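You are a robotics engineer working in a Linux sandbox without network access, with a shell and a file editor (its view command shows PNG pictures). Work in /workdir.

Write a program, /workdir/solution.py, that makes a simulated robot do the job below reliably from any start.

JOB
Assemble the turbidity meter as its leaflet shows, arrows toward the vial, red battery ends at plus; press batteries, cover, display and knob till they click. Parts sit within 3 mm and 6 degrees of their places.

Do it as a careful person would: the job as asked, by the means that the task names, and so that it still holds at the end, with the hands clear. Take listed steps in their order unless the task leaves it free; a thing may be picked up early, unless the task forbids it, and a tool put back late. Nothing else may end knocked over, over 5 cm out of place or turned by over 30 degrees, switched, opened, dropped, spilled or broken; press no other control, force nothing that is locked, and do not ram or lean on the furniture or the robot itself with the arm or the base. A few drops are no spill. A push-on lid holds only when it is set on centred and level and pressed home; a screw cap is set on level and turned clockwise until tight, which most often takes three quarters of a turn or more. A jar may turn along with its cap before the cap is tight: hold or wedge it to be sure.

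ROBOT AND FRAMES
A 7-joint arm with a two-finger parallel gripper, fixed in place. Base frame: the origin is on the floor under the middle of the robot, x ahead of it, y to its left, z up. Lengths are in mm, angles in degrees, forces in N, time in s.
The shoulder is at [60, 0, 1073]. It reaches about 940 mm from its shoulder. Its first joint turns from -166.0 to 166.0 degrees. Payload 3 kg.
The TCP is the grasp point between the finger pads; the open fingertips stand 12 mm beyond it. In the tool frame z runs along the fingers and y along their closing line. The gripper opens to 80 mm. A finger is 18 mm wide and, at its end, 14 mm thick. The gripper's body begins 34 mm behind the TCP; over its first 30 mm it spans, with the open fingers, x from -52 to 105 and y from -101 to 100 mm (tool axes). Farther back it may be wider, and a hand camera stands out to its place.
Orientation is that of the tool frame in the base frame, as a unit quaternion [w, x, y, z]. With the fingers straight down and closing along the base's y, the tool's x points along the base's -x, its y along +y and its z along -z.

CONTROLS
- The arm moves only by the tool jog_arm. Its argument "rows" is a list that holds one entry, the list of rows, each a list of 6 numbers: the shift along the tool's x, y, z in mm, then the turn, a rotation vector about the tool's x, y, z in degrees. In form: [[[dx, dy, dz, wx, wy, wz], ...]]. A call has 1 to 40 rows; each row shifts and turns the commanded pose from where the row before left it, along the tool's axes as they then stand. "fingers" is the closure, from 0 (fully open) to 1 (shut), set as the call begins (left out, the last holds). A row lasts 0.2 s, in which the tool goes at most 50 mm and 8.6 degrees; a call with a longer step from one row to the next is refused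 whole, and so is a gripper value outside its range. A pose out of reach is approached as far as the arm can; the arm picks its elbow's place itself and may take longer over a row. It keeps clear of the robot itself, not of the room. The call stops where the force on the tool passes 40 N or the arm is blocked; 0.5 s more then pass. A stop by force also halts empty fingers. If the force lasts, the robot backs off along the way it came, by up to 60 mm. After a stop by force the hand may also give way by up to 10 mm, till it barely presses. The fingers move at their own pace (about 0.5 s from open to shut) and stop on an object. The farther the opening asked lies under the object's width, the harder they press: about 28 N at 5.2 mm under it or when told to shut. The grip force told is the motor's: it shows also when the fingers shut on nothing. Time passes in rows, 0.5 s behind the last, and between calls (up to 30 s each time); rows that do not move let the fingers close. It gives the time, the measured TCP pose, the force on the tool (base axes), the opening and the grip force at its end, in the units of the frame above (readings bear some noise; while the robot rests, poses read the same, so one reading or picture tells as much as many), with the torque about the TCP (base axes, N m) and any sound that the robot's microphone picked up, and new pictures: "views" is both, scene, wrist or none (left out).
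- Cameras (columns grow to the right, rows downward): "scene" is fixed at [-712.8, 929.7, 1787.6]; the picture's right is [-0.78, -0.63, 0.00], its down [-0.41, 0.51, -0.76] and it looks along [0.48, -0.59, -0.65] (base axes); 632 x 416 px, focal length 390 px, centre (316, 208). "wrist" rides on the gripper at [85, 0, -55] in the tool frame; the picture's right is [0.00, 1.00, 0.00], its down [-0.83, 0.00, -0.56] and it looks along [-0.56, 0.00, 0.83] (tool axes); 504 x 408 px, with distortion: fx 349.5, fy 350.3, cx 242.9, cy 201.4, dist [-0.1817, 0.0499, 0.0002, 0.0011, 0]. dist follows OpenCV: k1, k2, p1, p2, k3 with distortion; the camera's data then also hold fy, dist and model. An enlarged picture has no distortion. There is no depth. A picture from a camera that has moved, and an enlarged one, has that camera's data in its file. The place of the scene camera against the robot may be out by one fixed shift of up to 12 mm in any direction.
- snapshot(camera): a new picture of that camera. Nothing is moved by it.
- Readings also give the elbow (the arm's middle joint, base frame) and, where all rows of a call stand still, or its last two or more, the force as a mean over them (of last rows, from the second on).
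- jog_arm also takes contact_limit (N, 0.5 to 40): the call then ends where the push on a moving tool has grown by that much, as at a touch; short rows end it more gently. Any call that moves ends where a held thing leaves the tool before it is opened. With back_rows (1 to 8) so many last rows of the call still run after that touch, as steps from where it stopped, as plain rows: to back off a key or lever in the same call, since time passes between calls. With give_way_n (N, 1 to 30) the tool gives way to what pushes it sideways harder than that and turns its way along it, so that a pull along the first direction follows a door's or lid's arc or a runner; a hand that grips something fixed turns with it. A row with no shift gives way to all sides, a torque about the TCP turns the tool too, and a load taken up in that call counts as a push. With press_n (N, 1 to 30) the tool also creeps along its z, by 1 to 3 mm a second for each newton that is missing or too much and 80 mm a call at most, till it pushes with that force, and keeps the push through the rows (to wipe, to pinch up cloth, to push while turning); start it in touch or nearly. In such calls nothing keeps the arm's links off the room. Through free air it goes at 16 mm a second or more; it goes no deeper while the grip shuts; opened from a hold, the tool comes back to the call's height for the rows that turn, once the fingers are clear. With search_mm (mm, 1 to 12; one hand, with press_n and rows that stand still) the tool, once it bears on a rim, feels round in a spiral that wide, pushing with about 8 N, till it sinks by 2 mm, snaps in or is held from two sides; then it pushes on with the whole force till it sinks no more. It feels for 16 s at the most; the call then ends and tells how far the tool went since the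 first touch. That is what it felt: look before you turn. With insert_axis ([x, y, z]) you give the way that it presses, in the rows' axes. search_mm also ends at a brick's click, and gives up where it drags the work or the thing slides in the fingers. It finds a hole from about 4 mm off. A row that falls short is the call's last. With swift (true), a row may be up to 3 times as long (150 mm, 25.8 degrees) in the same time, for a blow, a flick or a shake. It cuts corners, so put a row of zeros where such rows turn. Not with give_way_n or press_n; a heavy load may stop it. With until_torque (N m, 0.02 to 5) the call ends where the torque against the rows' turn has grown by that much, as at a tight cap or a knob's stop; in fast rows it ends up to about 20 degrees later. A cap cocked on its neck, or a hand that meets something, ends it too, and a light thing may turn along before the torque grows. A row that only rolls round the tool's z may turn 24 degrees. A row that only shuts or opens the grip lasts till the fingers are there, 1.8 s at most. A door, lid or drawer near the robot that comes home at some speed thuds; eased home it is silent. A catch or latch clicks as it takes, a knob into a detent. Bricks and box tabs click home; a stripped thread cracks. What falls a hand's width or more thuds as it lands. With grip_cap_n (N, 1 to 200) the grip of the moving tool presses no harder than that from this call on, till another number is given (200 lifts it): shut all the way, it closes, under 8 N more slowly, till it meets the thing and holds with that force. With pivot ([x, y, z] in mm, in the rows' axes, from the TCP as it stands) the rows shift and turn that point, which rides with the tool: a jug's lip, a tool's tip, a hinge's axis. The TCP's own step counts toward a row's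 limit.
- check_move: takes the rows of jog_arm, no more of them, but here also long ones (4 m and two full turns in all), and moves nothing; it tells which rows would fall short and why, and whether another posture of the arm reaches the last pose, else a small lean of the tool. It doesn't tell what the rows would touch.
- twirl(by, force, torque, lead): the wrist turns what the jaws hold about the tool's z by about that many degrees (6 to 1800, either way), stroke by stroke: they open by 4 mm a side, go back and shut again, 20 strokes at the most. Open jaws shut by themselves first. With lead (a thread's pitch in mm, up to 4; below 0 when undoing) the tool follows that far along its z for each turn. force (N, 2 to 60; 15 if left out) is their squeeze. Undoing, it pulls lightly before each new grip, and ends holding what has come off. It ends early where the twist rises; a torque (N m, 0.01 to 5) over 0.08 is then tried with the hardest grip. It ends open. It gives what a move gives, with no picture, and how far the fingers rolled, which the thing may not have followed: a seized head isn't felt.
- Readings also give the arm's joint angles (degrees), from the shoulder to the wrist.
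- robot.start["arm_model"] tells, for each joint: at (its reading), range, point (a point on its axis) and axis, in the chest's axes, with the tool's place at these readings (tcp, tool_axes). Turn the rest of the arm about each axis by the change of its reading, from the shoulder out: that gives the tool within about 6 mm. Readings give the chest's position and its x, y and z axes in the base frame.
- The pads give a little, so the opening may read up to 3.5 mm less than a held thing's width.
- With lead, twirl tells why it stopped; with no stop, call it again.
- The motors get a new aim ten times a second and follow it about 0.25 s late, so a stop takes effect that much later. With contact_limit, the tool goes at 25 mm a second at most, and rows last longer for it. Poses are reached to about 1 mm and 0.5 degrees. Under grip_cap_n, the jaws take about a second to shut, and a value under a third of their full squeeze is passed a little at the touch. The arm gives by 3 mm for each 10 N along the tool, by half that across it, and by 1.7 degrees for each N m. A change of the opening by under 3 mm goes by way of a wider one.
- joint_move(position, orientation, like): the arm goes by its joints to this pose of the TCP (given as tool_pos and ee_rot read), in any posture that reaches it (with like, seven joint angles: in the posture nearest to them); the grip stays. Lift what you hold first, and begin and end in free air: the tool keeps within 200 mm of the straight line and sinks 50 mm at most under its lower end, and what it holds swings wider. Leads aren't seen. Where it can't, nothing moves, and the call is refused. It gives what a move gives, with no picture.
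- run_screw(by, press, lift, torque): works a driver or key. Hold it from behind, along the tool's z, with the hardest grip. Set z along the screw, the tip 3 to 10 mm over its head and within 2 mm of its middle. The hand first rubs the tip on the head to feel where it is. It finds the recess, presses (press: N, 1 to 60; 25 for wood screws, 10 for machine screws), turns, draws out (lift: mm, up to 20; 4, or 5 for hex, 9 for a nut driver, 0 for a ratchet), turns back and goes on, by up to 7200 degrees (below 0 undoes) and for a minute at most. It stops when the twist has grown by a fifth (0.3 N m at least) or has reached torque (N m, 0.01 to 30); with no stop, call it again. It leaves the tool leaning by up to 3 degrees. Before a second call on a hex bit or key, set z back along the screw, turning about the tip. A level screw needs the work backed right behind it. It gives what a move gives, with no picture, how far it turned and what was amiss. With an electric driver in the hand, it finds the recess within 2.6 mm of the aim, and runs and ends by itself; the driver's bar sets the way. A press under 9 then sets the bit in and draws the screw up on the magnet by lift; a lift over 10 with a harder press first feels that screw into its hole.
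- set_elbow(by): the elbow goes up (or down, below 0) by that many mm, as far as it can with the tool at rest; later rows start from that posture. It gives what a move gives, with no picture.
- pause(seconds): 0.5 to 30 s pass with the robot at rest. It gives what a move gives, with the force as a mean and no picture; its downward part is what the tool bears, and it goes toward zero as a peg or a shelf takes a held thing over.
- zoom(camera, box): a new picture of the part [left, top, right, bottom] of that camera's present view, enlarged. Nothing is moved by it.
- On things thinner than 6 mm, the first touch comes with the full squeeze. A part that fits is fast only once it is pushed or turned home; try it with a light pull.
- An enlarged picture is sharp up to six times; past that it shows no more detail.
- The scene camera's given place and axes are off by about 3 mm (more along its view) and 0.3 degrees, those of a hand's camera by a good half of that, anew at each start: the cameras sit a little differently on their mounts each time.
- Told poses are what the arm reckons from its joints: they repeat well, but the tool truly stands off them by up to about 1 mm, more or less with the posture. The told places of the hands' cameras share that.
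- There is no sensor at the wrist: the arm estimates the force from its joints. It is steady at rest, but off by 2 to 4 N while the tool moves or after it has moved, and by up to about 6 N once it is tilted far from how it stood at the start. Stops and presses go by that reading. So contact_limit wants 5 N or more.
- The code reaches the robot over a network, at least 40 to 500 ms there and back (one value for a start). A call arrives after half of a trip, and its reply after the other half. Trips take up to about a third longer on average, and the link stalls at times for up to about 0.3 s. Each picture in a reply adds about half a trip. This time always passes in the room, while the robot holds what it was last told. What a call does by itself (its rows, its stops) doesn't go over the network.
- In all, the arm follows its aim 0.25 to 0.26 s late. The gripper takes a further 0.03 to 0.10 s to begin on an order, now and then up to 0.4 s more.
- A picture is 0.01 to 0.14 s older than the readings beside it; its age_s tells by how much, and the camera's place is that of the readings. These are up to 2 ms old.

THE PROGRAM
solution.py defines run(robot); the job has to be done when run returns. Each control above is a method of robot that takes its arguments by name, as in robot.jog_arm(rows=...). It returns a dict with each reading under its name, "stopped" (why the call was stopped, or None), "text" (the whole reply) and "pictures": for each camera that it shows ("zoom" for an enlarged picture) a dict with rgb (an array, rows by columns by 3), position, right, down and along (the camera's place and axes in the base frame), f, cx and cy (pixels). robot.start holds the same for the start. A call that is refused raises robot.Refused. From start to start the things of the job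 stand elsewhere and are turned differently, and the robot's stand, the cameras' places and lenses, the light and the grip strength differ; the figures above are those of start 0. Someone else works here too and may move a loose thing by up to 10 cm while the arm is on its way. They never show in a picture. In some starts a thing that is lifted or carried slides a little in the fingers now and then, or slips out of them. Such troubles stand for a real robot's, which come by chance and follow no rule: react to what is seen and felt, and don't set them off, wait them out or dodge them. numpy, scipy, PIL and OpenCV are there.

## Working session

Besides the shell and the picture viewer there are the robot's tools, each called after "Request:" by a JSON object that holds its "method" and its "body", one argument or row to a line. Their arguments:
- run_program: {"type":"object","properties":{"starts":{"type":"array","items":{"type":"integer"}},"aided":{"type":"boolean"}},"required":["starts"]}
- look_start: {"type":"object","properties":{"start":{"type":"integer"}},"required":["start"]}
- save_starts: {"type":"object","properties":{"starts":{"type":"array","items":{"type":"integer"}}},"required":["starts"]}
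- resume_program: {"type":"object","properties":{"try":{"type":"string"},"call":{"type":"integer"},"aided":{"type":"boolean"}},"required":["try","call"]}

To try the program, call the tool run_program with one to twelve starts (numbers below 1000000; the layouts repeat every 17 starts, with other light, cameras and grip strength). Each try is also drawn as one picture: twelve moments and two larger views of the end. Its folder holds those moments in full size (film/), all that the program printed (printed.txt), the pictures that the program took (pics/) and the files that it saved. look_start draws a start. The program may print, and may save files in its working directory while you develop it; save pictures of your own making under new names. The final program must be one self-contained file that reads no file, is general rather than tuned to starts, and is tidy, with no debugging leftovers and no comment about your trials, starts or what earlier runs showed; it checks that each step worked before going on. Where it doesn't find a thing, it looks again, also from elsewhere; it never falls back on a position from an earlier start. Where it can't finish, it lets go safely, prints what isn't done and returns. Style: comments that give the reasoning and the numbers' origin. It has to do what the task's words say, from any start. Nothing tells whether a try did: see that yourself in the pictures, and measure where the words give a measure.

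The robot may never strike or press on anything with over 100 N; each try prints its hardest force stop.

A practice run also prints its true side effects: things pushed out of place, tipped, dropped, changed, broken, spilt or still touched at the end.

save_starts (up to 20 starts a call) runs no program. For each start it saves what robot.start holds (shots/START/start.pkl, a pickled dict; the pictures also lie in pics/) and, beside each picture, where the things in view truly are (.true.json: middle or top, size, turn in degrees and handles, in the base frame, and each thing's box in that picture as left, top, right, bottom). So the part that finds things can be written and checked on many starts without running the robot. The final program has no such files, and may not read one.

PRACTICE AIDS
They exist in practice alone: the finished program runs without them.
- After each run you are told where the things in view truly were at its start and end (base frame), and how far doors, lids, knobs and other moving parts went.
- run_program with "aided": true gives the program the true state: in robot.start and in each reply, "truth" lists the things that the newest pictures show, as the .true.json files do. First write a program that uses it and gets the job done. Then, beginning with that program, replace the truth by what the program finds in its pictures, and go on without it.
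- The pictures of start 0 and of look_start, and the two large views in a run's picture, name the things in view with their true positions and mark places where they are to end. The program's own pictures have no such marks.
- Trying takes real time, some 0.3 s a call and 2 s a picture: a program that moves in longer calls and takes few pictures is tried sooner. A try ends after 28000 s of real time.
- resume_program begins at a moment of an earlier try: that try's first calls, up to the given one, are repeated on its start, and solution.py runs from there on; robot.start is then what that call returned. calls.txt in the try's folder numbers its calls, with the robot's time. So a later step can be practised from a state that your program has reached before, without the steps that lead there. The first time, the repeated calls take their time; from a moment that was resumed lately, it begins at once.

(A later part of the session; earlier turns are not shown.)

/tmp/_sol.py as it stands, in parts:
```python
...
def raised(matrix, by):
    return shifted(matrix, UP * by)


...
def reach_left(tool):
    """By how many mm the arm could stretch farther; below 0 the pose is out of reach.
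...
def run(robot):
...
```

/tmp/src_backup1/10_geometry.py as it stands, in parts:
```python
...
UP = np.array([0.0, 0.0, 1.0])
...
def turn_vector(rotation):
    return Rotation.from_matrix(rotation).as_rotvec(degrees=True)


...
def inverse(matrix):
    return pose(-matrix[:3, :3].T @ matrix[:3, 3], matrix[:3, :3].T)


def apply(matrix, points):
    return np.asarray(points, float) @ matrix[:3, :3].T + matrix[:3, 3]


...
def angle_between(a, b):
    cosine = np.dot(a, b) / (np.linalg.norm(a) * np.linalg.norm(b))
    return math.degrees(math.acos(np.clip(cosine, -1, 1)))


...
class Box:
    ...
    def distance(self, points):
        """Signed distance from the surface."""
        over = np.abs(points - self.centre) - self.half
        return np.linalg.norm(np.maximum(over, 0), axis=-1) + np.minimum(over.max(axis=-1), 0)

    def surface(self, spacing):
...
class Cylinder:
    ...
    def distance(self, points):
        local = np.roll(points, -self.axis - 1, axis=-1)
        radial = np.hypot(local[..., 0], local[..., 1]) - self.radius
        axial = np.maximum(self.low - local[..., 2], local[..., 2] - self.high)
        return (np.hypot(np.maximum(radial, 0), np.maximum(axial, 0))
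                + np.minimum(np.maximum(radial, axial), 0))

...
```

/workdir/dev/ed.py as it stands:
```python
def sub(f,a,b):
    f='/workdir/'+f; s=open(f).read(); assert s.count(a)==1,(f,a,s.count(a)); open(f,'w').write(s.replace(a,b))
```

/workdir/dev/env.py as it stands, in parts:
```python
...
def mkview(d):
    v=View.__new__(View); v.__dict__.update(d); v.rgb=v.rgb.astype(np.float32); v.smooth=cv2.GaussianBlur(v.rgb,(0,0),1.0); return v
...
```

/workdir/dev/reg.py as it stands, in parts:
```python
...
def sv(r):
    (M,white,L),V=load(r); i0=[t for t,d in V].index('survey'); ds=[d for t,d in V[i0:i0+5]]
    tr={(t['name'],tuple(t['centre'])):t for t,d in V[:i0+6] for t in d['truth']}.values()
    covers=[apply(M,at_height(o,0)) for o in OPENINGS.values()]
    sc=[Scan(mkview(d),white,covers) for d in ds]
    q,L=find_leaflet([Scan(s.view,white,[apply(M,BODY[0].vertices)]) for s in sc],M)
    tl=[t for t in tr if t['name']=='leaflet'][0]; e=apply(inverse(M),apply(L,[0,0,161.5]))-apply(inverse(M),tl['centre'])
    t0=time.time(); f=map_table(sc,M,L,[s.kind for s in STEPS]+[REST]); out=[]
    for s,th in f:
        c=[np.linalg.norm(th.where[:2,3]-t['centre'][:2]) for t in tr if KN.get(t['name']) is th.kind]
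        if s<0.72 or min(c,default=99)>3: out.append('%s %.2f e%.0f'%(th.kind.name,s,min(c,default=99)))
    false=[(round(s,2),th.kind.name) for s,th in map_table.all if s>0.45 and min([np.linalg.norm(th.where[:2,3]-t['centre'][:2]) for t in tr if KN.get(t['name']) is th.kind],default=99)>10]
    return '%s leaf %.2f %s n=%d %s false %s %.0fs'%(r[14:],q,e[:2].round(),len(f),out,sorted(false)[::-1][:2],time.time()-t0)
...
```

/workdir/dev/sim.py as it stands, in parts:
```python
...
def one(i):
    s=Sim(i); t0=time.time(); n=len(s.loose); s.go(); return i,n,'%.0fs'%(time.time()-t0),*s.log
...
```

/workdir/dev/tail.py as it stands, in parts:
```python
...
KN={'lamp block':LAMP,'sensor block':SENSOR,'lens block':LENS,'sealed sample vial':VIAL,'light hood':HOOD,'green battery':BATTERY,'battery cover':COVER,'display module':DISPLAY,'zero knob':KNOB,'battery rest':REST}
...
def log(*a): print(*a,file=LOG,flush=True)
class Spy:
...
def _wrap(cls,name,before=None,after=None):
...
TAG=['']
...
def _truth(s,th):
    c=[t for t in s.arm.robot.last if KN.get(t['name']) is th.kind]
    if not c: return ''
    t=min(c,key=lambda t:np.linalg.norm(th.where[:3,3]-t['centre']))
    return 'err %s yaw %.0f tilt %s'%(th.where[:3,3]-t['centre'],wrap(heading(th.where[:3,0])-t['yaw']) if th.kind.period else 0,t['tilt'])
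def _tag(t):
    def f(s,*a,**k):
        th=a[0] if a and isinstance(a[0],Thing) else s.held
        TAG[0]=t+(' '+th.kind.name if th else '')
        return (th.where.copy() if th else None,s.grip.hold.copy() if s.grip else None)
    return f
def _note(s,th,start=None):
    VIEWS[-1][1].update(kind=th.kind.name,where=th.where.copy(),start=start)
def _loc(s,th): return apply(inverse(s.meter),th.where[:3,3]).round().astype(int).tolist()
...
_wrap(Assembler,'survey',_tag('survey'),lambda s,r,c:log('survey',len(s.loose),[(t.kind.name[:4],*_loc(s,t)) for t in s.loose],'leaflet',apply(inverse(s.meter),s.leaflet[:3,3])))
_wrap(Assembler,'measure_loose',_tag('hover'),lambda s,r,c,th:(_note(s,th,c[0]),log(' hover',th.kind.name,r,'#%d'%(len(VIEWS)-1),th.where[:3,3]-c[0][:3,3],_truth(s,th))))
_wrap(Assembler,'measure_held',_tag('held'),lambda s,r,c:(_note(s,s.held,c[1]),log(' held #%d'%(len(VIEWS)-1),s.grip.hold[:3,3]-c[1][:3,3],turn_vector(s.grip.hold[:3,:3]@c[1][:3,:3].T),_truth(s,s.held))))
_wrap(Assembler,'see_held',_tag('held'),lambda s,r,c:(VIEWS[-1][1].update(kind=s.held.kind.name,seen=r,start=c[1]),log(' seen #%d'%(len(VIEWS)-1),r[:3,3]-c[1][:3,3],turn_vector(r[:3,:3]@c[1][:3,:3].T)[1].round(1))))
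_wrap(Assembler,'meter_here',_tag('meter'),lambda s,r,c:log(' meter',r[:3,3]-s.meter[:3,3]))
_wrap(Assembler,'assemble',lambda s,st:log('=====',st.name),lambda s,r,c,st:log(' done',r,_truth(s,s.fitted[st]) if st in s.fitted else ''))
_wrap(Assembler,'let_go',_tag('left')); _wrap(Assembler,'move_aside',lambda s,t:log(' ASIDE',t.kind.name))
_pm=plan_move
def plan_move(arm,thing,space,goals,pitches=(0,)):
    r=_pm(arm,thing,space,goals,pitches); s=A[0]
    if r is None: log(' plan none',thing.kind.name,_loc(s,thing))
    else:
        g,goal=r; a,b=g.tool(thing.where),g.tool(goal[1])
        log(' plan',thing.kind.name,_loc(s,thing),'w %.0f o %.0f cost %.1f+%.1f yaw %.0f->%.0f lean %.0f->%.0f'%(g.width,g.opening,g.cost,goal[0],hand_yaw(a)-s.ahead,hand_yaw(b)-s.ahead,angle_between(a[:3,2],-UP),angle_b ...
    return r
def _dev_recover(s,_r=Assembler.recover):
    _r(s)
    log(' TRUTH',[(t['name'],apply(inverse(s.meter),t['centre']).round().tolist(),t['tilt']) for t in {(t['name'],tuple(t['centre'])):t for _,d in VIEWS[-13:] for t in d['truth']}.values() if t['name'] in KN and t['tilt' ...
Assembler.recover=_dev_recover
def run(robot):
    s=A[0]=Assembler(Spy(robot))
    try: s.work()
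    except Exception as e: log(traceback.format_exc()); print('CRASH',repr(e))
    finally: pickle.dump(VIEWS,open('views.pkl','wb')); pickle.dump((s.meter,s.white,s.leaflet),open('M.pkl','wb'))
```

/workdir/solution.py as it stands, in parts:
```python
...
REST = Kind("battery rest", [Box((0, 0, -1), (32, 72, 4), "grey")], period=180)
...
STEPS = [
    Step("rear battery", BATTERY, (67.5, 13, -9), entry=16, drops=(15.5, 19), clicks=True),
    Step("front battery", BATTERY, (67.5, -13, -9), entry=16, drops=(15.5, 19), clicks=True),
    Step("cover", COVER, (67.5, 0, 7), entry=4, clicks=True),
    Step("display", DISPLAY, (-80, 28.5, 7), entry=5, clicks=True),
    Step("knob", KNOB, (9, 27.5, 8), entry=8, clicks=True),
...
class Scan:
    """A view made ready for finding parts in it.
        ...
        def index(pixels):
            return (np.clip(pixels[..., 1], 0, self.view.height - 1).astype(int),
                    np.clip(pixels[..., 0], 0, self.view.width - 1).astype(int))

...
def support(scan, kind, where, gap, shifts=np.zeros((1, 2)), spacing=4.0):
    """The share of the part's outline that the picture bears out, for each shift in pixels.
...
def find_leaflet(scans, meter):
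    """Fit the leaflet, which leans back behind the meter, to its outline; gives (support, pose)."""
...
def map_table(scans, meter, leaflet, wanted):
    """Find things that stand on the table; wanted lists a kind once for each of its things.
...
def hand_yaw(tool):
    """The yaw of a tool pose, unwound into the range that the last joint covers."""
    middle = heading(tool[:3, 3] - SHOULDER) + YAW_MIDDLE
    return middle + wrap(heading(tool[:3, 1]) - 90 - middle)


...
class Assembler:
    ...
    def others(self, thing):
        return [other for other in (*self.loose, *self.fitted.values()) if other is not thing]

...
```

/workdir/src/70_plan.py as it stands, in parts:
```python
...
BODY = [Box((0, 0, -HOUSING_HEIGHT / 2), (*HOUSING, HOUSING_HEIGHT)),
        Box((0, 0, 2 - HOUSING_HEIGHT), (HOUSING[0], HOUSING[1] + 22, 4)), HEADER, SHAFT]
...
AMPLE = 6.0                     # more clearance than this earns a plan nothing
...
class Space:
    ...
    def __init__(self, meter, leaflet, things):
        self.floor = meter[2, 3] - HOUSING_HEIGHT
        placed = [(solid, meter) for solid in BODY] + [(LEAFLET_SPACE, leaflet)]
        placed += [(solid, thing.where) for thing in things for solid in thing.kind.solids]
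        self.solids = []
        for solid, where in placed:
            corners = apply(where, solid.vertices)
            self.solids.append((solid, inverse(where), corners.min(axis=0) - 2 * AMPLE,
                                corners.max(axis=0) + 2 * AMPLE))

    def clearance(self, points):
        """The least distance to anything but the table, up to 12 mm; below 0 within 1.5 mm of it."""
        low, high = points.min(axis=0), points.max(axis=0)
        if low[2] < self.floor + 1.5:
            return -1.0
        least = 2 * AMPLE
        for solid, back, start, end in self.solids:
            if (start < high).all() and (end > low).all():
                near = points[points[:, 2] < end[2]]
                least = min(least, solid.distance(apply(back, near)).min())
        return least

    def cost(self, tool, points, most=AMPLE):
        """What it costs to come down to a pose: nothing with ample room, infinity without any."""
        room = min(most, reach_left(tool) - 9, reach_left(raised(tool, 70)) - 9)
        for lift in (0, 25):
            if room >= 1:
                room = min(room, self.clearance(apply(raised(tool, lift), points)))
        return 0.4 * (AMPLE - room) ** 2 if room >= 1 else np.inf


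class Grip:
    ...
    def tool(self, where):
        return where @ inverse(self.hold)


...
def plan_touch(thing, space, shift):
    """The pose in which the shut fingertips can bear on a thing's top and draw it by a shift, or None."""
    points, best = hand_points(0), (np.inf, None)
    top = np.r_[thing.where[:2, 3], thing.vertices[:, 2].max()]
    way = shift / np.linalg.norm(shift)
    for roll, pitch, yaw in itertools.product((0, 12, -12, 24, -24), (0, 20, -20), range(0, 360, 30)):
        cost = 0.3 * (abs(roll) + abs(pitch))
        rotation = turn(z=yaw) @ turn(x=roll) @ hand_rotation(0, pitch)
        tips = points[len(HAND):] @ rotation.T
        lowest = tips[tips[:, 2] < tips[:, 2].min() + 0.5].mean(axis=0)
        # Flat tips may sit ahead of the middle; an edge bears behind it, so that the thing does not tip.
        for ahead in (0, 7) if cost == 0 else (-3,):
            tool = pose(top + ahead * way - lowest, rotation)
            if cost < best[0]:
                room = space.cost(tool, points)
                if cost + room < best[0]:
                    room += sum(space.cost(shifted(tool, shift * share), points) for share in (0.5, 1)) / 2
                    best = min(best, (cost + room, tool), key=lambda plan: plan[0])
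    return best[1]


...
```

```bash
cd /workdir/dev; export OMP_NUM_THREADS=1 OPENBLAS_NUM_THREADS=1; cat > t.py <<'E'
from ed import sub
P='src/70_plan.py'
sub(P,'itertools.product((0, 12, -12, 24, -24), (0, 20, -20), range(0, 360, 30))','itertools.product((0, 12, -12, 24, -24), (0, 15, -15, 30, -30), range(0, 360, 15))')
sub(P,'reach_left(tool) - 9, reach_left(raised(tool, 70)) - 9)','reach_left(tool) - 6, reach_left(raised(tool, 70)) - 6)')
E
python t.py
cat > t.py <<'E'
from sim import *
import cProfile,pstats
with Pool(2) as P:
    for r in P.imap(one,(7,16)): print(*r)
cProfile.run('print(one(3))','/tmp/prof'); pstats.Stats('/tmp/prof').sort_stats('cumtime').print_stats(18)
E
python t.py | cut -c1-170 | grep -v '^$'
```

```text
7 12 40s DRAG yaw 60 lean 38 [-92. -92.   0.] hood[271 126] lean 24>24 off 7 d0
16 12 57s batt[210 -99] lean 24>24 off -9 d0 disp[-216  -40] lean 0>0 off 0 d0 DRAG yaw -30 lean 0 [-92. -92.   0.] sens[-257  135] lean 48>48 off -14 d0
(3, 12, '65s', 'DRAG yaw 90 lean 0', array([-113.,   65.,    0.]))
Wed Dec 23 15:27:40 2026    /tmp/prof
         17888992 function calls (17795697 primitive calls) in 65.072 seconds
   Ordered by: cumulative time
   List reduced from 265 to 18 due to restriction <18>
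   ncalls  tottime  percall  cumtime  percall filename:lineno(function)
        1    0.000    0.000   65.072   65.072 {built-in method builtins.exec}
        1    0.000    0.000   65.072   65.072 <string>:1(<module>)
        1    0.000    0.000   65.072   65.072 /workdir/dev/sim.py:44(one)
        1    0.000    0.000   65.069   65.069 /workdir/dev/sim.py:37(go)
       12    0.001    0.000   65.069    5.422 /tmp/_sol.py:1678(fetch)
      175    0.216    0.001   64.218    0.367 /tmp/_sol.py:1235(plan_moves)
    37421    0.202    0.000   63.284    0.002 /tmp/_sol.py:1174(cost)
    49/22    0.000    0.000   61.764    2.807 {built-in method builtins.any}
        2    0.000    0.000   61.764   30.882 /tmp/_sol.py:1696(<genexpr>)
        1    0.000    0.000   61.764   61.764 /tmp/_sol.py:1616(move_aside)
    40924   10.167    0.000   59.588    0.001 /tmp/_sol.py:1162(clearance)
       91    0.000    0.000   59.413    0.653 {built-in method builtins.next}
        1    0.005    0.005   47.321   47.321 /tmp/_sol.py:1579(free_places)
  2737385   26.873    0.000   26.873    0.000 {method 'reduce' of 'numpy.ufunc' objects}
   281545    5.804    0.000   22.822    0.000 /tmp/_sol.py:112(distance)
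   327702    0.159    0.000   15.368    0.000 {method 'max' of 'numpy.ndarray' objects}
        1    0.002    0.002   11.801   11.801 /tmp/_sol.py:1636(drag)
```

```bash
cd /workdir/dev; export OMP_NUM_THREADS=1 OPENBLAS_NUM_THREADS=1; cat > t.py <<'E'
from ed import sub
P='src/70_plan.py'
sub(P,'''        low, high = points.min(axis=0), points.max(axis=0)
        if low[2] < self.floor + 1.5:
            return -1.0
        least = 2 * AMPLE
        for solid, back, start, end in self.solids:
            if (start < high).all() and (end > low).all():
                near = points[points[:, 2] < end[2]]
                least = min(least, solid.distance(apply(back, near)).min())
        return least
''','''        columns = np.ascontiguousarray(points.T)
        low, high = columns.min(axis=1), columns.max(axis=1)
        if low[2] < self.floor + 1.5:
            return -1.0
        least = 2 * AMPLE
        for i in np.flatnonzero(((self.starts < high) & (self.ends > low)).all(axis=1)):
            near = points[((columns > self.starts[i, :, None]) & (columns < self.ends[i, :, None])).all(axis=0)]
            solid, back = self.solids[i]
            least = solid.distance(apply(back, near)).min(initial=least)
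        return least
''')
sub(P,'''        self.solids = []
        for solid, where in placed:
            corners = apply(where, solid.vertices)
            self.solids.append((solid, inverse(where), corners.min(axis=0) - 2 * AMPLE,
                                corners.max(axis=0) + 2 * AMPLE))
''','''        self.solids = [(solid, inverse(where)) for solid, where in placed]
        corners = [apply(where, solid.vertices) for solid, where in placed]
        self.starts = np.array([points.min(axis=0) for points in corners]) - 2 * AMPLE
        self.ends = np.array([points.max(axis=0) for points in corners]) + 2 * AMPLE
''')
sub('src/10_geometry.py','''        over = np.abs(points - self.centre) - self.half
        return np.linalg.norm(np.maximum(over, 0), axis=-1) + np.minimum(over.max(axis=-1), 0)
''','''        over = np.ascontiguousarray((np.abs(points - self.centre) - self.half).T)
        return np.linalg.norm(np.maximum(over, 0), axis=0) + np.minimum(over.max(axis=0), 0)
''')
s=open('/workdir/dev/tail.py').read()
a=s.index("_wrap(Assembler,'see_held'")
s=s[:a]+'''_wrap(Assembler,'meter_here',_tag('meter'),lambda s,r,c:log(' meter',r[:3,3]-s.meter[:3,3]))
_wrap(Assembler,'assemble',lambda s,st:log('=====',st.name),lambda s,r,c,st:log(' done',_truth(s,s.fitted[st]) if st in s.fitted else 'not yet'))
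_wrap(Assembler,'let_go',lambda s:TAG.__setitem__(0,'left '+s.grip_kind))
_wrap(Assembler,'move_aside',lambda s,t,*a:log(' ASIDE',t.kind.name))
_wrap(Assembler,'drag',lambda s,t,*a:log(' DRAG',t.kind.name,_loc(s,t)),lambda s,r,c,t:log(' dragged',r,_loc(s,t)))
_wrap(Assembler,'inspect',_tag('inspect'),lambda s,r,c,th:log(' inspect',th.kind.name,'#%d'%(len(VIEWS)-1),_loc(s,th),'z axis',th.where[:3,2],_truth(s,th)))
_wrap(Assembler,'press',None,lambda s,r,c,st:log(' pressed',r))
_wrap(Assembler,'measure_seated',None,lambda s,r,c,st:log(' seated #%d'%(len(VIEWS)-1),None if r is None else (inverse(s.meter@st.place)@r)[:3,3]))
def _plan(s,r,c,thing,goals,nimble=False):
    s.grip_kind=thing.kind.name
    if r is None: log(' plan none',thing.kind.name,_loc(s,thing))
    else:
        g,goal=r; a,b=g.tool(g.where),g.tool(goal.where)
        log(' plan',thing.kind.name,_loc(s,thing),'w %.0f o %.0f cost %.1f+%.1f yaw %.0f->%.0f lean %.0f->%.0f drop %.0f'%(g.width,g.opening,g.cost,goal.cost,hand_yaw(a)-s.ahead,hand_yaw(b)-s.ahead,angle_between(a[:3,2],-UP),angle_between(b[:3,2],-UP),goal.drop),apply(inverse(s.meter),goal.where[:3,3]).round() if nimble else '','up %.1f'%goal.where[2,2] if nimble else '')
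_wrap(Assembler,'choose',None,_plan)
_ist=is_still_there
def is_still_there(scan,th):
    VIEWS[-1]=('last '+th.kind.name,VIEWS[-1][1]); _note(A[0],th); log(' last #%d %.2f'%(len(VIEWS)-1,support(scan,th.kind,th.where,2.5)[0]),_truth(A[0],th)); return _ist(scan,th)
_sh=see_held
def see_held(scan,kind,hold):
    r=_sh(scan,kind,hold); VIEWS[-1][1].update(seen=r); log(' seen',r[:3,3]-hold[:3,3],turn_vector(r[:3,:3]@hold[:3,:3].T)[1].round(1)); return r
def _tt(s,r,c):
    T={(t['name'],tuple(t['centre'])):t for _,d in VIEWS[c:] for t in d['truth'] if t['name'] in KN}.values()
    miss=[(t['name'],apply(inverse(s.meter),t['centre']).round().tolist(),t['tilt']) for t in T if min([np.linalg.norm(o.where[:3,3]-t['centre']) for o in s.others() if o.kind is KN[t['name']]],default=99)>5]
    if miss: log(' MISSED',miss)
_wrap(Assembler,'survey',lambda s:len(VIEWS),_tt)
_init=Assembler.__init__
def _i(s,robot): A[0]=s; _init(s,robot)
Assembler.__init__=_i
_run=run
def run(robot):
    try: _run(Spy(robot))
    except Exception as e: log(traceback.format_exc()); print('CRASH',repr(e))
    finally: s=A[0]; pickle.dump(VIEWS,open('views.pkl','wb')); pickle.dump((s.meter,s.white,s.leaflet),open('M.pkl','wb'))
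'''
s=s.replace("log(' hover',th.kind.name,r,","log(' hover',th.kind.name,")
open('/workdir/dev/tail.py','w').write(s)
s=open('/workdir/dev/reg.py').read()
s=s.replace("q,L=find_leaflet([Scan(s.view,white,[apply(M,BODY[0].vertices)]) for s in sc],M)","q=0;L=find_leaflet([Scan(mkview(d),white,[apply(M,BODY[0].vertices)]) for t,d in V[i0-7:i0]],M)")
s=s.replace("f=map_table(sc,M,L,[s.kind for s in STEPS]+[REST]); out=[]","f=map_table(sc,M,L,[s.kind for s in STEPS]+[REST],()); out=[]; f=[([s for s,t in map_table.all if t is th][0],th) for th in f]")
open('/workdir/dev/reg.py','w').write(s)
E
python t.py; time python sim.py; python reg.py survey 013 014; sh mk.sh; python -m pyflakes ../solution.py 2>&1 | head
```

```text
0 12 2s disp[-249   43] lean 12>12 off -2 d0
1 12 2s sens[-128   16] lean 24>24 off 9 d0
2 12 3s disp[-209    6] lean 24>24 off 0 d0 lamp[121 -28] lean 12>12 off -4 d0
3 12 23s DRAG yaw 90 lean 0 [-113.   65.    0.]
4 12 3s cove[223  16] lean 24>24 off -5 d0 lens[-298   39] lean 12>12 off -4 d0
5 12 2s batt[241  30] lean 24>24 off 4 d0 disp[-278   67] lean 24>24 off -4 d0
6 12 16s disp[179 -44] lean 0>0 off 0 d0 knob[125   8] lean 12>12 off -3 d0 sens[-286  -22] lean 12>12 off 4 d0
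7 12 18s DRAG yaw 60 lean 38 [-92. -92.   0.] hood[271 126] lean 24>24 off 7 d0
8 12 1s
9 12 1s
10 12 2s batt[245  51] lean 24>24 off 4 d0
11 12 3s disp[-202  -48] lean 0>0 off 0 d0 lens[-283   80] lean 24>24 off -8 d0
12 12 1s
13 12 1s lamp[-252   66] lean 12>12 off 4 d0
14 12 3s disp[-245 -105] lean 0>0 off 0 d0 lens[-276   87] lean 36>36 off -7 d0
15 12 1s
16 12 25s batt[210 -99] lean 24>24 off -9 d0 disp[-216  -40] lean 0>0 off 0 d0 DRAG yaw -30 lean 0 [-92. -92.   0.] sens[-257  135] lean 48>48 off -14 d0
013_start0 leaf 0.00 [91. 11.] n=12 [] false [(0.64, 'battery rest'), (0.51, 'cover')] 25s
013_start1 leaf 0.00 [49. -2.] n=12 [] false [(0.63, 'battery rest'), (0.62, 'battery rest')] 21s
014_start2 leaf 0.00 [22. -4.] n=12 [] false [(0.62, 'battery rest'), (0.58, 'battery rest')] 20s
014_start3 leaf 0.00 [13. -3.] n=12 ['battery 0.68 e2'] false [(0.64, 'battery rest'), (0.54, 'cover')] 19s
014_start4 leaf 0.00 [-62.  -1.] n=12 [] false [(0.67, 'battery rest'), (0.54, 'cover')] 21s
014_start5 leaf 0.00 [-102.   -0.] n=12 ['battery 0.71 e1', 'display 0.61 e1'] false [(0.68, 'cover'), (0.57, 'battery rest')] 20s
014_start6 leaf 0.00 [ 1. -1.] n=12 ['cover 0.66 e1', 'knob 0.65 e1', 'display 0.60 e1', 'lens block 0.56 e1'] false [(0.55, 'cover'), (0.54, 'battery rest')] 19s
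014_start7 leaf 0.00 [6. 1.] n=10 ['sensor block 0.55 e3'] false [(0.52, 'cover'), (0.52, 'battery rest')] 21s
python3.13: No module named pyflakes
real	1m4.417s
user	1m46.087s
sys	0m0.175s
```

Request:
{"method": "run_program", "body": {
  "starts": [3,7,16,1],
  "aided": true
}}

```text
start 3: the program ran to its end; ended at 669 s after 336 calls; force stops 0; side effects: none; picture: runs/015_start3/film.png
truly, at the start (base frame, mm): lamp block middle [696.0, 328.0, 758.0], turned 37.0 degrees; sensor block middle [706.0, 137.0, 758.0], turned -125.0 degrees; sensor block middle [628.0, 280.0, 758.0], turned -16.0 degrees; lens block middle [666.0, -53.0, 758.0], turned -102.0 degrees; sealed sample vial middle [810.0, -122.0, 769.0], turned -125.0 degrees; light hood middle [648.0, 94.0, 762.0], turned -2.0 degrees; green battery middle [665.0, -281.0, 747.0], turned 0.0 degrees; green battery middle [633.0, -312.0, 747.0], turned -3.0 degrees; battery cover middle [711.0, -164.0, 747.0], turned -3.0 degrees; display module middle [646.0, 169.0, 747.0], turned -28.0 degrees; battery rest middle [684.0, -235.0, 743.0], turned -90.0 degrees
truly, at the end (base frame, mm): lamp block middle [696.0, 328.0, 758.0], turned 37.0 degrees; sensor block middle [706.0, 137.0, 758.0], turned -125.0 degrees; sensor block middle [628.0, 280.0, 758.0], turned -16.0 degrees; lens block middle [666.0, -53.0, 758.0], turned -102.0 degrees; sealed sample vial middle [810.0, -122.0, 769.0], turned -125.0 degrees; light hood middle [648.0, 94.0, 762.0], turned -2.0 degrees; battery cover middle [769.0, -56.0, 773.0], turned -90.0 degrees; display module middle [797.0, 90.0, 773.0], turned -90.0 degrees; zero knob middle [779.0, 127.0, 748.0], turned 116.0 degrees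; leaflet middle [941.0, -4.0, 873.0], turned -90.0 degrees; battery rest middle [684.0, -235.0, 743.0], turned -90.0 degrees
knob: the knob is not where it was; looking again.
knob: the knob is not where it was; looking again.
knob: the knob is not where it was; looking again.
knob: the knob is not where it was; looking again.
knob: the knob is not where it was; looking again.
knob: the knob is not where it was; looking again.
knob: the knob is not where it was; looking again.
knob: the knob is not where it was; looking again.
Not done: knob, lens, lamp, side sensor, through sensor, vial, hood, because the knob is not where it was.

start 7: the program ran to its end; ended at 911 s after 426 calls; force stops 0; side effects: none; picture: runs/015_start7/film.png
truly, at the start (base frame, mm): lamp block middle [342.0, 582.0, 758.0], turned 175.0 degrees; sensor block middle [247.0, 571.0, 758.0], turned 155.0 degrees; sensor block middle [253.0, 693.0, 758.0], turned -161.0 degrees; lens block middle [328.0, 486.0, 758.0], turned -124.0 degrees; sealed sample vial middle [587.0, 390.0, 769.0], turned -163.0 degrees; light hood middle [786.0, 415.0, 762.0], turned -89.0 degrees; green battery middle [629.0, 233.0, 747.0], turned 3.0 degrees; green battery middle [540.0, 271.0, 747.0], turned -157.0 degrees; battery cover middle [497.0, 370.0, 747.0], turned 64.0 degrees; display module middle [404.0, 463.0, 747.0], turned 8.0 degrees; zero knob middle [762.0, 468.0, 748.0], turned -155.0 degrees; leaflet middle [595.0, 665.0, 873.0], turned -46.0 degrees; battery rest middle [617.0, 312.0, 743.0], turned -55.0 degrees
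truly, at the end (base frame, mm): lamp block middle [342.0, 582.0, 758.0], turned 175.0 degrees; sensor block middle [247.0, 571.0, 758.0], turned 155.0 degrees; sensor block middle [253.0, 693.0, 758.0], turned -161.0 degrees; lens block middle [328.0, 486.0, 758.0], turned -124.0 degrees; sealed sample vial middle [587.0, 390.0, 769.0], turned -163.0 degrees; light hood middle [786.0, 415.0, 762.0], turned -89.0 degrees; battery cover middle [548.0, 469.0, 773.0], turned 135.0 degrees; display module middle [465.0, 592.0, 773.0], turned -45.0 degrees; zero knob middle [762.0, 468.0, 748.0], turned -155.0 degrees; battery rest middle [617.0, 312.0, 743.0], turned -55.0 degrees; leaflet middle [595.0, 665.0, 873.0], turned -46.0 degrees
knob: no grip on the knob is clear; looking again.
knob: no grip on the knob is clear; looking again.
knob: no grip on the knob is clear; looking again.
knob: no grip on the knob is clear; looking again.
knob: no grip on the knob is clear; looking again.
knob: no grip on the knob is clear; looking again.
knob: no grip on the knob is clear; looking again.
knob: no grip on the knob is clear; looking again.
Not done: knob, lens, lamp, side sensor, through sensor, vial, hood, because no grip on the knob is clear.

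start 16: the program ran to its end; ended at 666 s after 334 calls; force stops 0; side effects: none; picture: runs/015_start16/film.png
truly, at the start (base frame, mm): lamp block middle [259.0, 656.0, 758.0], turned -155.0 degrees; sensor block middle [346.0, 723.0, 758.0], turned 111.0 degrees; sensor block middle [312.0, 549.0, 758.0], turned -45.0 degrees; lens block middle [292.0, 487.0, 758.0], turned 128.0 degrees; sealed sample vial middle [597.0, 323.0, 769.0], turned -46.0 degrees; light hood middle [388.0, 287.0, 762.0], turned 160.0 degrees; green battery middle [663.0, 230.0, 747.0], turned -170.0 degrees; battery cover middle [493.0, 302.0, 747.0], turned 146.0 degrees; display module middle [251.0, 570.0, 747.0], turned -32.0 degrees; zero knob middle [547.0, 377.0, 748.0], turned 167.0 degrees
truly, at the end (base frame, mm): lamp block middle [259.0, 656.0, 758.0], turned -155.0 degrees; sensor block middle [346.0, 723.0, 758.0], turned 111.0 degrees; sensor block middle [278.0, 621.0, 758.0], turned -40.0 degrees; lens block middle [292.0, 487.0, 758.0], turned 128.0 degrees; sealed sample vial middle [597.0, 323.0, 769.0], turned -46.0 degrees; light hood middle [388.0, 287.0, 762.0], turned 160.0 degrees; battery cover middle [477.0, 398.0, 773.0], turned 135.0 degrees; display module middle [394.0, 521.0, 773.0], turned -45.0 degrees; zero knob middle [352.0, 368.0, 749.0], turned -45.0 degrees; leaflet middle [555.0, 569.0, 873.0], turned -45.0 degrees; battery rest middle [544.0, 211.0, 743.0], turned -45.0 degrees
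knob: the knob is not where it was; looking again.
knob: the hand touched something on its way down; looking again.
Not done: knob, lens, lamp, side sensor, through sensor, vial, hood, because the hand touched something on its way down.

start 1: the program ran to its end; ended at 625 s after 388 calls; force stops 0; side effects: none; picture: runs/015_start1/film.png
truly, at the start (base frame, mm): lamp block middle [188.0, 491.0, 758.0], turned 68.0 degrees; sensor block middle [317.0, 585.0, 758.0], turned 159.0 degrees; sensor block middle [145.0, 517.0, 758.0], turned 12.0 degrees; lens block middle [214.0, 687.0, 758.0], turned 11.0 degrees; sealed sample vial middle [521.0, 331.0, 769.0], turned -155.0 degrees; light hood middle [644.0, 340.0, 762.0], turned 125.0 degrees; battery cover middle [419.0, 305.0, 747.0], turned -88.0 degrees; display module middle [291.0, 430.0, 747.0], turned -41.0 degrees; zero knob middle [321.0, 366.0, 748.0], turned -20.0 degrees
truly, at the end (base frame, mm): lamp block middle [322.0, 534.0, 766.0], turned -45.0 degrees; sensor block middle [385.0, 471.0, 766.0], turned 135.0 degrees; sensor block middle [385.0, 523.0, 766.0], turned -135.0 degrees; lens block middle [340.0, 516.0, 766.0], turned -45.0 degrees; light hood middle [358.0, 498.0, 788.0], turned 125.0 degrees; battery cover middle [442.0, 433.0, 773.0], turned -45.0 degrees; display module middle [359.0, 557.0, 773.0], turned -45.0 degrees; zero knob middle [420.0, 494.0, 774.0], turned -23.0 degrees; leaflet middle [518.0, 604.0, 873.0], turned -44.0 degrees
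display: the sensor block is not in the fingers; looking again.
side sensor: the sensor block is not in the fingers; looking again.
The meter is assembled.
```

```bash
cd /workdir; for s in 3 7 16; do echo "## $s"; sed -n '/===== knob/,$p' runs/015_start$s/log.txt | grep -v '^   [0-9]* r' | cut -c1-220 | head -24; done; echo; grep -v '^   [0-9]* r' runs/015_start1/log.txt | grep -v -e '^ seen' -e '^ meter' | cut -c1-200
```

```text
## 3
===== knob
 plan none knob [-116, 10, -18]
 ASIDE knob
 plan none knob [-116, 10, -18]
 DRAG knob [-116, 10, -18]
!! SETBACK in measure_loose the knob is not where it was
 inspect knob #47 [-116, 9, -16] z axis [ 0.82  0.58 -0.  ] err [-1.58  1.08  0.2 ] yaw 0 tilt 0
survey 8 [('batt', 246, -86, -23), ('sens', -270, -141, -8), ('hood', -83, -122, -4), ('vial', 133, 40, 3), ('sens', -126, -63, -8), ('knob', -116, 9, -16), ('lamp', -318, -73, -8), ('lens', 64, -103, -8)] leaflet [ 21.4
===== knob
 ASIDE knob
 plan none knob [-116, 9, -16]
 DRAG knob [-116, 9, -16]
!! SETBACK in measure_loose the knob is not where it was
 inspect knob #56 [-116, 9, -18] z axis [-0.  0.  1.] err [-1.21  1.15 -1.45] yaw 0 tilt 0
survey 8 [('batt', 246, -86, -23), ('sens', -270, -142, -8), ('sens', -126, -63, -8), ('hood', -83, -122, -4), ('vial', 133, 40, 3), ('knob', -116, 9, -18), ('lamp', -318, -73, -8), ('lens', 64, -103, -8)] leaflet [ 21.4
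===== knob
 plan none knob [-116, 9, -18]
 ASIDE knob
 plan none knob [-116, 9, -18]
 DRAG knob [-116, 9, -18]
!! SETBACK in measure_loose the knob is not where it was
 inspect knob #65 [-116, 10, -18] z axis [-0.  0.  1.] err [-0.91  0.89 -1.45] yaw 0 tilt 0
survey 8 [('batt', 246, -86, -23), ('sens', -270, -141, -8), ('vial', 132, 41, 3), ('hood', -83, -122, -4), ('sens', -126, -63, -8), ('knob', -116, 10, -18), ('lamp', -318, -73, -8), ('lens', 64, -103, -8)] leaflet [ 21.
===== knob
## 7
===== knob
 plan none knob [219, 151, -18]
 ASIDE knob
 plan none knob [219, 151, -18]
 DRAG knob [219, 151, -18]
 dragged False [219, 151, -18]
!! SETBACK in assemble no grip on the knob is clear
 inspect knob #55 [219, 151, -18] z axis [-0.  0.  1.] err [ 0.26 -0.43 -2.13] yaw 0 tilt 0
survey 8 [('knob', 219, 151, -18), ('batt', 227, -62, -23), ('lens', -102, -144, -8), ('sens', -219, -142, -8), ('sens', -300, -50, -8), ('lamp', -159, -66, -8), ('vial', 150, -29, 3), ('hood', 273, 130, -4)] leaflet [-3
===== knob
 plan none knob [219, 151, -18]
 ASIDE knob
 plan none knob [219, 151, -18]
 DRAG knob [219, 151, -18]
 dragged False [219, 151, -18]
!! SETBACK in assemble no grip on the knob is clear
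 inspect knob #68 [219, 151, -18] z axis [-0.  0.  1.] err [ 0.07 -0.47 -2.14] yaw 0 tilt 0
survey 8 [('knob', 219, 151, -18), ('batt', 227, -62, -23), ('sens', -219, -142, -8), ('lens', -102, -144, -8), ('sens', -301, -50, -8), ('lamp', -159, -66, -8), ('vial', 150, -29, 3), ('hood', 273, 130, -4)] leaflet [-3
===== knob
 plan none knob [219, 151, -18]
 ASIDE knob
 plan none knob [219, 151, -18]
 DRAG knob [219, 151, -18]
 dragged False [219, 151, -18]
## 16
===== knob
 plan none knob [131, 35, -18]
 ASIDE knob
 plan none knob [131, 35, -18]
 DRAG knob [131, 35, -18]
 hover knob #51 [0.39 0.22 0.  ] err [ 0.17  0.3  -1.36] yaw 0 tilt 0
 dragged True [131, -95, -18]
 done not yet
===== knob
 plan knob [131, -95, -18] w 19 o 31 cost 0.0+0.0 yaw -2->45 lean 0->0 drop 0  
!! SETBACK in measure_loose the knob is not where it was
 inspect knob #65 [132, -32, -16] z axis [0.96 0.28 0.  ] err [ 0.38 -0.18 -0.71] yaw 0 tilt 90
survey 8 [('batt', 247, -85, -23), ('hood', 83, -142, -4), ('sens', -232, 16, -8), ('vial', 205, 32, 3), ('knob', 132, -32, -16), ('sens', -256, 137, -8), ('lens', -127, -68, -8), ('lamp', -270, 27, -8)] leaflet [ -4.08 
===== knob
 ASIDE knob
 plan knob [132, -32, -16] w 16 o 28 cost 4.5+50.0 yaw 62->-90 lean 20->20 drop 0 [   0. -110.  -16.] up 0.0
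 hover knob #66 [0.31 0.81 0.  ] err [ 0.69  0.62 -0.71] yaw 0 tilt 90
 last #67 1.00 err [ 0.69  0.62 -0.71] yaw 0 tilt 90
!! SETBACK in move_aside the hand touched something on its way down
 inspect knob #80 [132, -31, -16] z axis [0.95 0.31 0.  ] err [ 0.52 -0.25 -0.71] yaw 0 tilt 90
survey 8 [('batt', 247, -85, -23), ('hood', 83, -142, -4), ('sens', -232, 16, -8), ('vial', 205, 32, 3), ('knob', 132, -31, -16), ('sens', -256, 137, -8), ('lens', -127, -68, -8), ('lamp', -270, 27, -8)] leaflet [ -4.08 
===== knob
 ASIDE knob
 plan knob [132, -31, -16] w 16 o 22 cost 0.5+50.0 yaw 63->-90 lean 5->5 drop 0 [   0. -110.  -16.] up 0.0

calibrated True [394.48 480.88 764.82] [ 1.94  0.27 -0.7 ] [-0.22 -0.13 -2.66] [163.93 156.73 140.14]
survey 12 [('batt', 246, -86, -23), ('sens', -128, 18, -8), ('cove', 142, -108, -19), ('knob', 29, -135, -18), ('sens', -202, -152, -8), ('lamp', -153, -140, -8), ('disp', -37, -110, -19), ('vial', 19
===== rear battery
   36 set_elbow [527.6, 218.4, 1030.6] [62, 0, -36, 123, -2, 62, -18] None
 plan battery [254, -149, -19] w 50 o 62 cost 8.0+1.1 yaw 163->-0 lean 0->0 drop 19  
 hover battery #14 [-0.29  0.61 -0.  ] err [-0.81 -0.82 -1.08] yaw -0 tilt 9
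 last #15 0.95 err [-0.81 -0.82 -1.08] yaw -0 tilt 9
 held #16 [0. 0. 0.] [0. 0. 0.] err [-0.75  0.07 -1.08] yaw 0 tilt 9
 held #17 [0. 0. 0.] [0. 0. 0.] err [ 0.14  0.84 -1.38] yaw -0 tilt 9
 seated #19 [-1.28 -0.37  7.34]
 pressed True
 done err [ 0.41  0.35 -7.18] yaw 0 tilt 9
===== front battery
   63 set_elbow [451.3, 441.4, 824.2] [61, 29, -13, 118, 11, 33, -4] None
 plan battery [310, -92, -19] w 14 o 26 cost 0.0+1.1 yaw -29->-90 lean 0->0 drop 19  
 hover battery #20 [ 1.51  1.45 -0.  ] err [ 0.3   0.56 -1.08] yaw 1 tilt 9
 last #21 0.88 err [ 0.3   0.56 -1.08] yaw 1 tilt 9
 held #22 [0. 0. 0.] [0. 0. 0.] err [ 0.3   0.56 -1.08] yaw 1 tilt 7
 held #23 [0. 0. 0.] [0. 0. 0.] err [ 0.23 -0.25 -1.38] yaw 1 tilt 7
 seated #25 [-1.2   0.42  6.15]
 pressed True
 done err [ 0.03 -1.04 -7.18] yaw 0 tilt 7
===== cover
 plan cover [142, -108, -19] w 30 o 42 cost 0.0+0.0 yaw -43->-0 lean 0->0 drop 0  
 hover cover #26 [0.8  1.   0.01] err [-0.02  0.43 -1.13] yaw 180 tilt 0
 last #27 1.00 err [-0.02  0.43 -1.13] yaw 180 tilt 0
 held #28 [0. 0. 0.] [0. 0. 0.] err [-0.03  0.7  -1.13] yaw 180 tilt 0
 held #29 [0. 0. 0.] [0. 0. 0.] err [ 0.13 -0.39 -1.43] yaw 180 tilt 0
 seated #31 [-0.53 -0.37  1.56]
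 done err [ 0.22  0.16 -1.18] yaw 0 tilt 0
===== display
 ASIDE sensor block
 plan sensor block [-128, 18, -8] w 22 o 34 cost 4.0+3.2 yaw 113->150 lean 24->24 drop 0 [ 100. -130.   -8.] up 1.0
 hover sensor block #32 [0.13 0.51 0.  ] err [-0.64 -0.17 -1.16] yaw -0 tilt 0
 last #33 0.96 err [-0.64 -0.17 -1.16] yaw -0 tilt 0
 held #34 [0. 0. 0.] [0. 0. 0.] err [-0.57  0.02 -1.16] yaw -0 tilt 0
!! SETBACK in move_aside the sensor block is not in the fingers
 inspect display #42 [-37, -110, -19] z axis [0. 0. 1.] err [-0.53 -0.74 -1.16] yaw -0 tilt 0
survey 9 [('batt', 246, -86, -23), ('knob', 29, -135, -18), ('lamp', -153, -140, -8), ('sens', -202, -152, -8), ('disp', -37, -110, -19), ('hood', 276, 75, -4), ('vial', 196, -17, 3), ('lens', -274, 1
 MISSED [('sensor block', [125.0, -94.0, -14.0], 90)]
===== display
 plan display [-37, -110, -19] w 44 o 56 cost 0.0+0.0 yaw 4->0 lean 0->0 drop 0  
 hover display #43 [0.52 1.18 0.  ] err [-0.02  0.44 -1.16] yaw -0 tilt 0
 last #44 0.64 err [-0.02  0.44 -1.16] yaw -0 tilt 0
 held #45 [0. 0. 0.] [0. 0. 0.] err [ 0.05  0.38 -1.16] yaw -1 tilt 0
 held #46 [0. 0. 0.] [0. 0. 0.] err [ 0.7   0.4  -1.56] yaw -1 tilt 0
 seated #48 [ 1.06 -0.83  1.75]
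 done err [-0.95  1.59 -1.18] yaw 0 tilt 0
===== knob
 plan knob [29, -135, -18] w 19 o 31 cost 0.0+0.0 yaw 50->45 lean 0->0 drop 0  
 hover knob #49 [0.82 0.98 0.  ] err [-0.17 -0.04 -1.17] yaw 0 tilt 0
 last #50 1.00 err [-0.17 -0.04 -1.17] yaw 0 tilt 0
 held #51 [0. 0. 0.] [0. 0. 0.] err [-0.15 -0.04 -1.17] yaw 0 tilt 0
 held #52 [0. 0. 0.] [0. 0. 0.] err [-0.22 -0.36 -1.37] yaw 0 tilt 0
 seated #54 [0.09 0.04 0.47]
 done err [ 0.29 -0.04 -1.18] yaw 0 tilt 0
===== lens
 plan lens block [-274, 18, -8] w 12 o 24 cost 0.0+0.0 yaw 54->0 lean 0->0 drop 0  
 hover lens block #55 [0.5 0.7 0. ] err [ 0.01  1.04 -1.18] yaw 0 tilt 0
 last #56 1.00 err [ 0.01  1.04 -1.18] yaw 0 tilt 0
 held #57 [0. 0. 0.] [0. 0. 0.] err [-0.41  0.15 -1.18] yaw 0 tilt 0
 held #58 [0. 0. 0.] [0. 0. 0.] err [ 0.25  0.43 -0.77] yaw -0 tilt 1
 seated #60 [ 1.   -0.28  2.78]
 pressed True
 done err [-1.11  0.65 -1.18] yaw 0 tilt 0
===== lamp
 plan lamp block [-153, -140, -8] w 22 o 34 cost 0.0+0.0 yaw 22->-90 lean 0->0 drop 0  
 hover lamp block #61 [0.92 1.32 0.  ] err [ 0.08  0.23 -1.15] yaw -0 tilt 0
 last #62 0.94 err [ 0.08  0.23 -1.15] yaw -0 tilt 0
 held #63 [0. 0. 0.] [0. 0. 0.] err [ 0.39  1.1  -1.15] yaw -0 tilt 0
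 held #64 [0. 0. 0.] [0. 0. 0.] err [ 0.76 -0.72 -1.75] yaw 0 tilt 0
 seated #66 [-0.21  0.25  1.46]
 done err [-0.96  0.5  -1.18] yaw 0 tilt 0
===== side sensor
   224 set_elbow [321.4, 533.5, 829.0] [71, 29, -7, 117, 6, 33, 104] None
 plan sensor block [120, -99, -8] w 22 o 34 cost 1.6+2.4 yaw -49->-90 lean 0->0 drop 8  
 hover sensor block #67 [ 0.43  1.18 -0.  ] err [-6.7   1.1   5.82] yaw -87 tilt 90
 plan sensor block [119, -98, -8] w 22 o 34 cost 1.6+2.4 yaw -45->90 lean 0->0 drop 8  
 hover sensor block #68 [ 0.05 -0.01 -0.  ] err [-6.64  1.09  5.82] yaw -89 tilt 90
 last #69 0.83 err [-6.64  1.09  5.82] yaw -89 tilt 90
!! SETBACK in assemble the sensor block is not in the fingers
 inspect sensor block #77 [125, -95, -15] z axis [ 1.   -0.06  0.  ] err [-0.58 -0.35 -1.16] yaw 123 tilt 90
 inspect sensor block #80 [-202, -151, -8] z axis [0. 0. 1.] err [-0.39 -0.53 -1.17] yaw 1 tilt 0
survey 5 [('batt', 246, -86, -23), ('sens', 125, -95, -15), ('sens', -202, -151, -8), ('vial', 196, -17, 3), ('hood', 276, 75, -4)] leaflet [ -1.71  79.69 -22.98]
===== side sensor
   272 set_elbow [147.7, 505.4, 862.7] [59, 17, 20, 130, -13, 40, -14] None
 plan sensor block [-202, -151, -8] w 22 o 34 cost 1.6+2.4 yaw 58->-90 lean 0->0 drop 8  
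 hover sensor block #81 [0.67 1.33 0.  ] err [ 0.28  0.81 -1.17] yaw 0 tilt 0
 last #82 0.97 err [ 0.28  0.81 -1.17] yaw 0 tilt 0
 held #83 [0. 0. 0.] [0. 0. 0.] err [-0.64  0.82 -1.17] yaw 0 tilt 0
 held #84 [0. 0. 0.] [0. 0. 0.] err [ 0.86 -1.01 -1.27] yaw 0 tilt 0
 seated #86 [0.51 0.48 0.85]
 done err [-0.5   0.8  -1.18] yaw 0 tilt 0
===== through sensor
 ASIDE sensor block
 plan sensor block [125, -95, -15] w 22 o 34 cost 0.0+50.0 yaw -48->180 lean 0->0 drop 0 [   0. -130.  -15.] up 0.0
 hover sensor block #87 [1.09 0.54 0.  ] err [ 0.51  0.19 -1.16] yaw 126 tilt 90
 last #88 1.00 err [ 0.51  0.19 -1.16] yaw 126 tilt 90
 held #89 [0. 0. 0.] [0. 0. 0.] err [ 0.49 -0.09 -1.16] yaw -23 tilt 90
 held #90 [0. 0. 0.] [0. 0. 0.] err [-0.42 -0.01 -0.96] yaw -167 tilt 90
 done not yet
===== through sensor
   306 set_elbow [302.5, 388.8, 802.3] [29, 19, 24, 143, -23, 19, -149] None
 ASIDE sensor block
 plan sensor block [0, -130, -15] w 22 o 34 cost 8.5+2.2 yaw -0->150 lean 25->65 drop 0 [   0. -130.   -8.] up 1.0
 hover sensor block #91 [0.24 0.49 0.  ] err [-0.18  0.42 -1.18] yaw 163 tilt 90
 plan sensor block [0, -129, -15] w 22 o 34 cost 8.5+1.8 yaw 0->120 lean 25->65 drop 0 [   0. -130.   -8.] up 1.0
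 hover sensor block #92 [0.64 0.45 0.  ] err [ 0.45  0.87 -1.18] yaw 172 tilt 90
 last #93 1.00 err [ 0.45  0.87 -1.18] yaw 172 tilt 90
 held #94 [0. 0. 0.] [0. 0. 0.] err [ 0.61  0.72 -1.18] yaw 154 tilt 90
 held #95 [0. 0. 0.] [0. 0. 0.] err [ 1.43  0.35 -0.65] yaw 0 tilt 0
 done not yet
===== through sensor
   325 set_elbow [297.5, 391.0, 818.8] [108, 29, -29, 136, -69, 55, -22] None
 plan sensor block [0, -130, -8] w 22 o 34 cost 0.0+0.0 yaw 30->-0 lean 0->0 drop 0  
 hover sensor block #96 [-1.05  1.43  0.  ] err [ 0.52  0.37 -1.18] yaw -0 tilt 0
 last #97 0.93 err [ 0.52  0.37 -1.18] yaw -0 tilt 0
 held #98 [0. 0. 0.] [0. 0. 0.] err [ 0.02  0.5  -1.18] yaw 0 tilt 0
 held #99 [0. 0. 0.] [0. 0. 0.] err [ 0.12  0.   -0.98] yaw 0 tilt 0
 seated #101 [-0.41 -0.18  0.88]
 done err [-0.49  0.05 -1.18] yaw 0 tilt 0
===== vial
   343 set_elbow [385.1, 471.0, 831.3] [61, 26, -6, 122, 4, 31, 7] None
 plan vial [196, -17, 3] w 24 o 36 cost 0.0+0.0 yaw 49->45 lean 0->0 drop 4  
 hover vial #102 [0.67 1.37 0.  ] err [ 0.33  0.9  -1.17] yaw 0 tilt 0
 last #103 0.87 err [ 0.33  0.9  -1.17] yaw 0 tilt 0
 held #104 [0. 0. 0.] [0. 0. 0.] err [ 0.4   0.91 -1.17] yaw 0 tilt 0
 held #105 [0. 0. 0.] [0. 0. 0.] err [-0.46  1.04 -0.77] yaw 0 tilt 0
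 seated #107 [ 1.35 -1.48  3.46]
 pressed True
 done err [ 0.13  0.42 -1.18] yaw 0 tilt 0
===== hood
 plan hood [276, 75, -4] w 35 o 47 cost 0.0+0.0 yaw 45->45 lean 0->0 drop 0  
 hover hood #108 [ 0.8   1.17 -0.  ] err [-0.14 -0.17 -1.18] yaw 0 tilt 0
 last #109 1.00 err [-0.14 -0.17 -1.18] yaw 0 tilt 0
 held #110 [0. 0. 0.] [0. 0. 0.] err [-0.39  0.82 -1.18] yaw 0 tilt 0
 held #111 [0. 0. 0.] [0. 0. 0.] err [-0.32  0.88 -0.68] yaw 0 tilt 0
 seated #113 [-0.77 -0.07  0.56]
 done err [ 0.13 -0.58 -1.18] yaw 0 tilt 0
```

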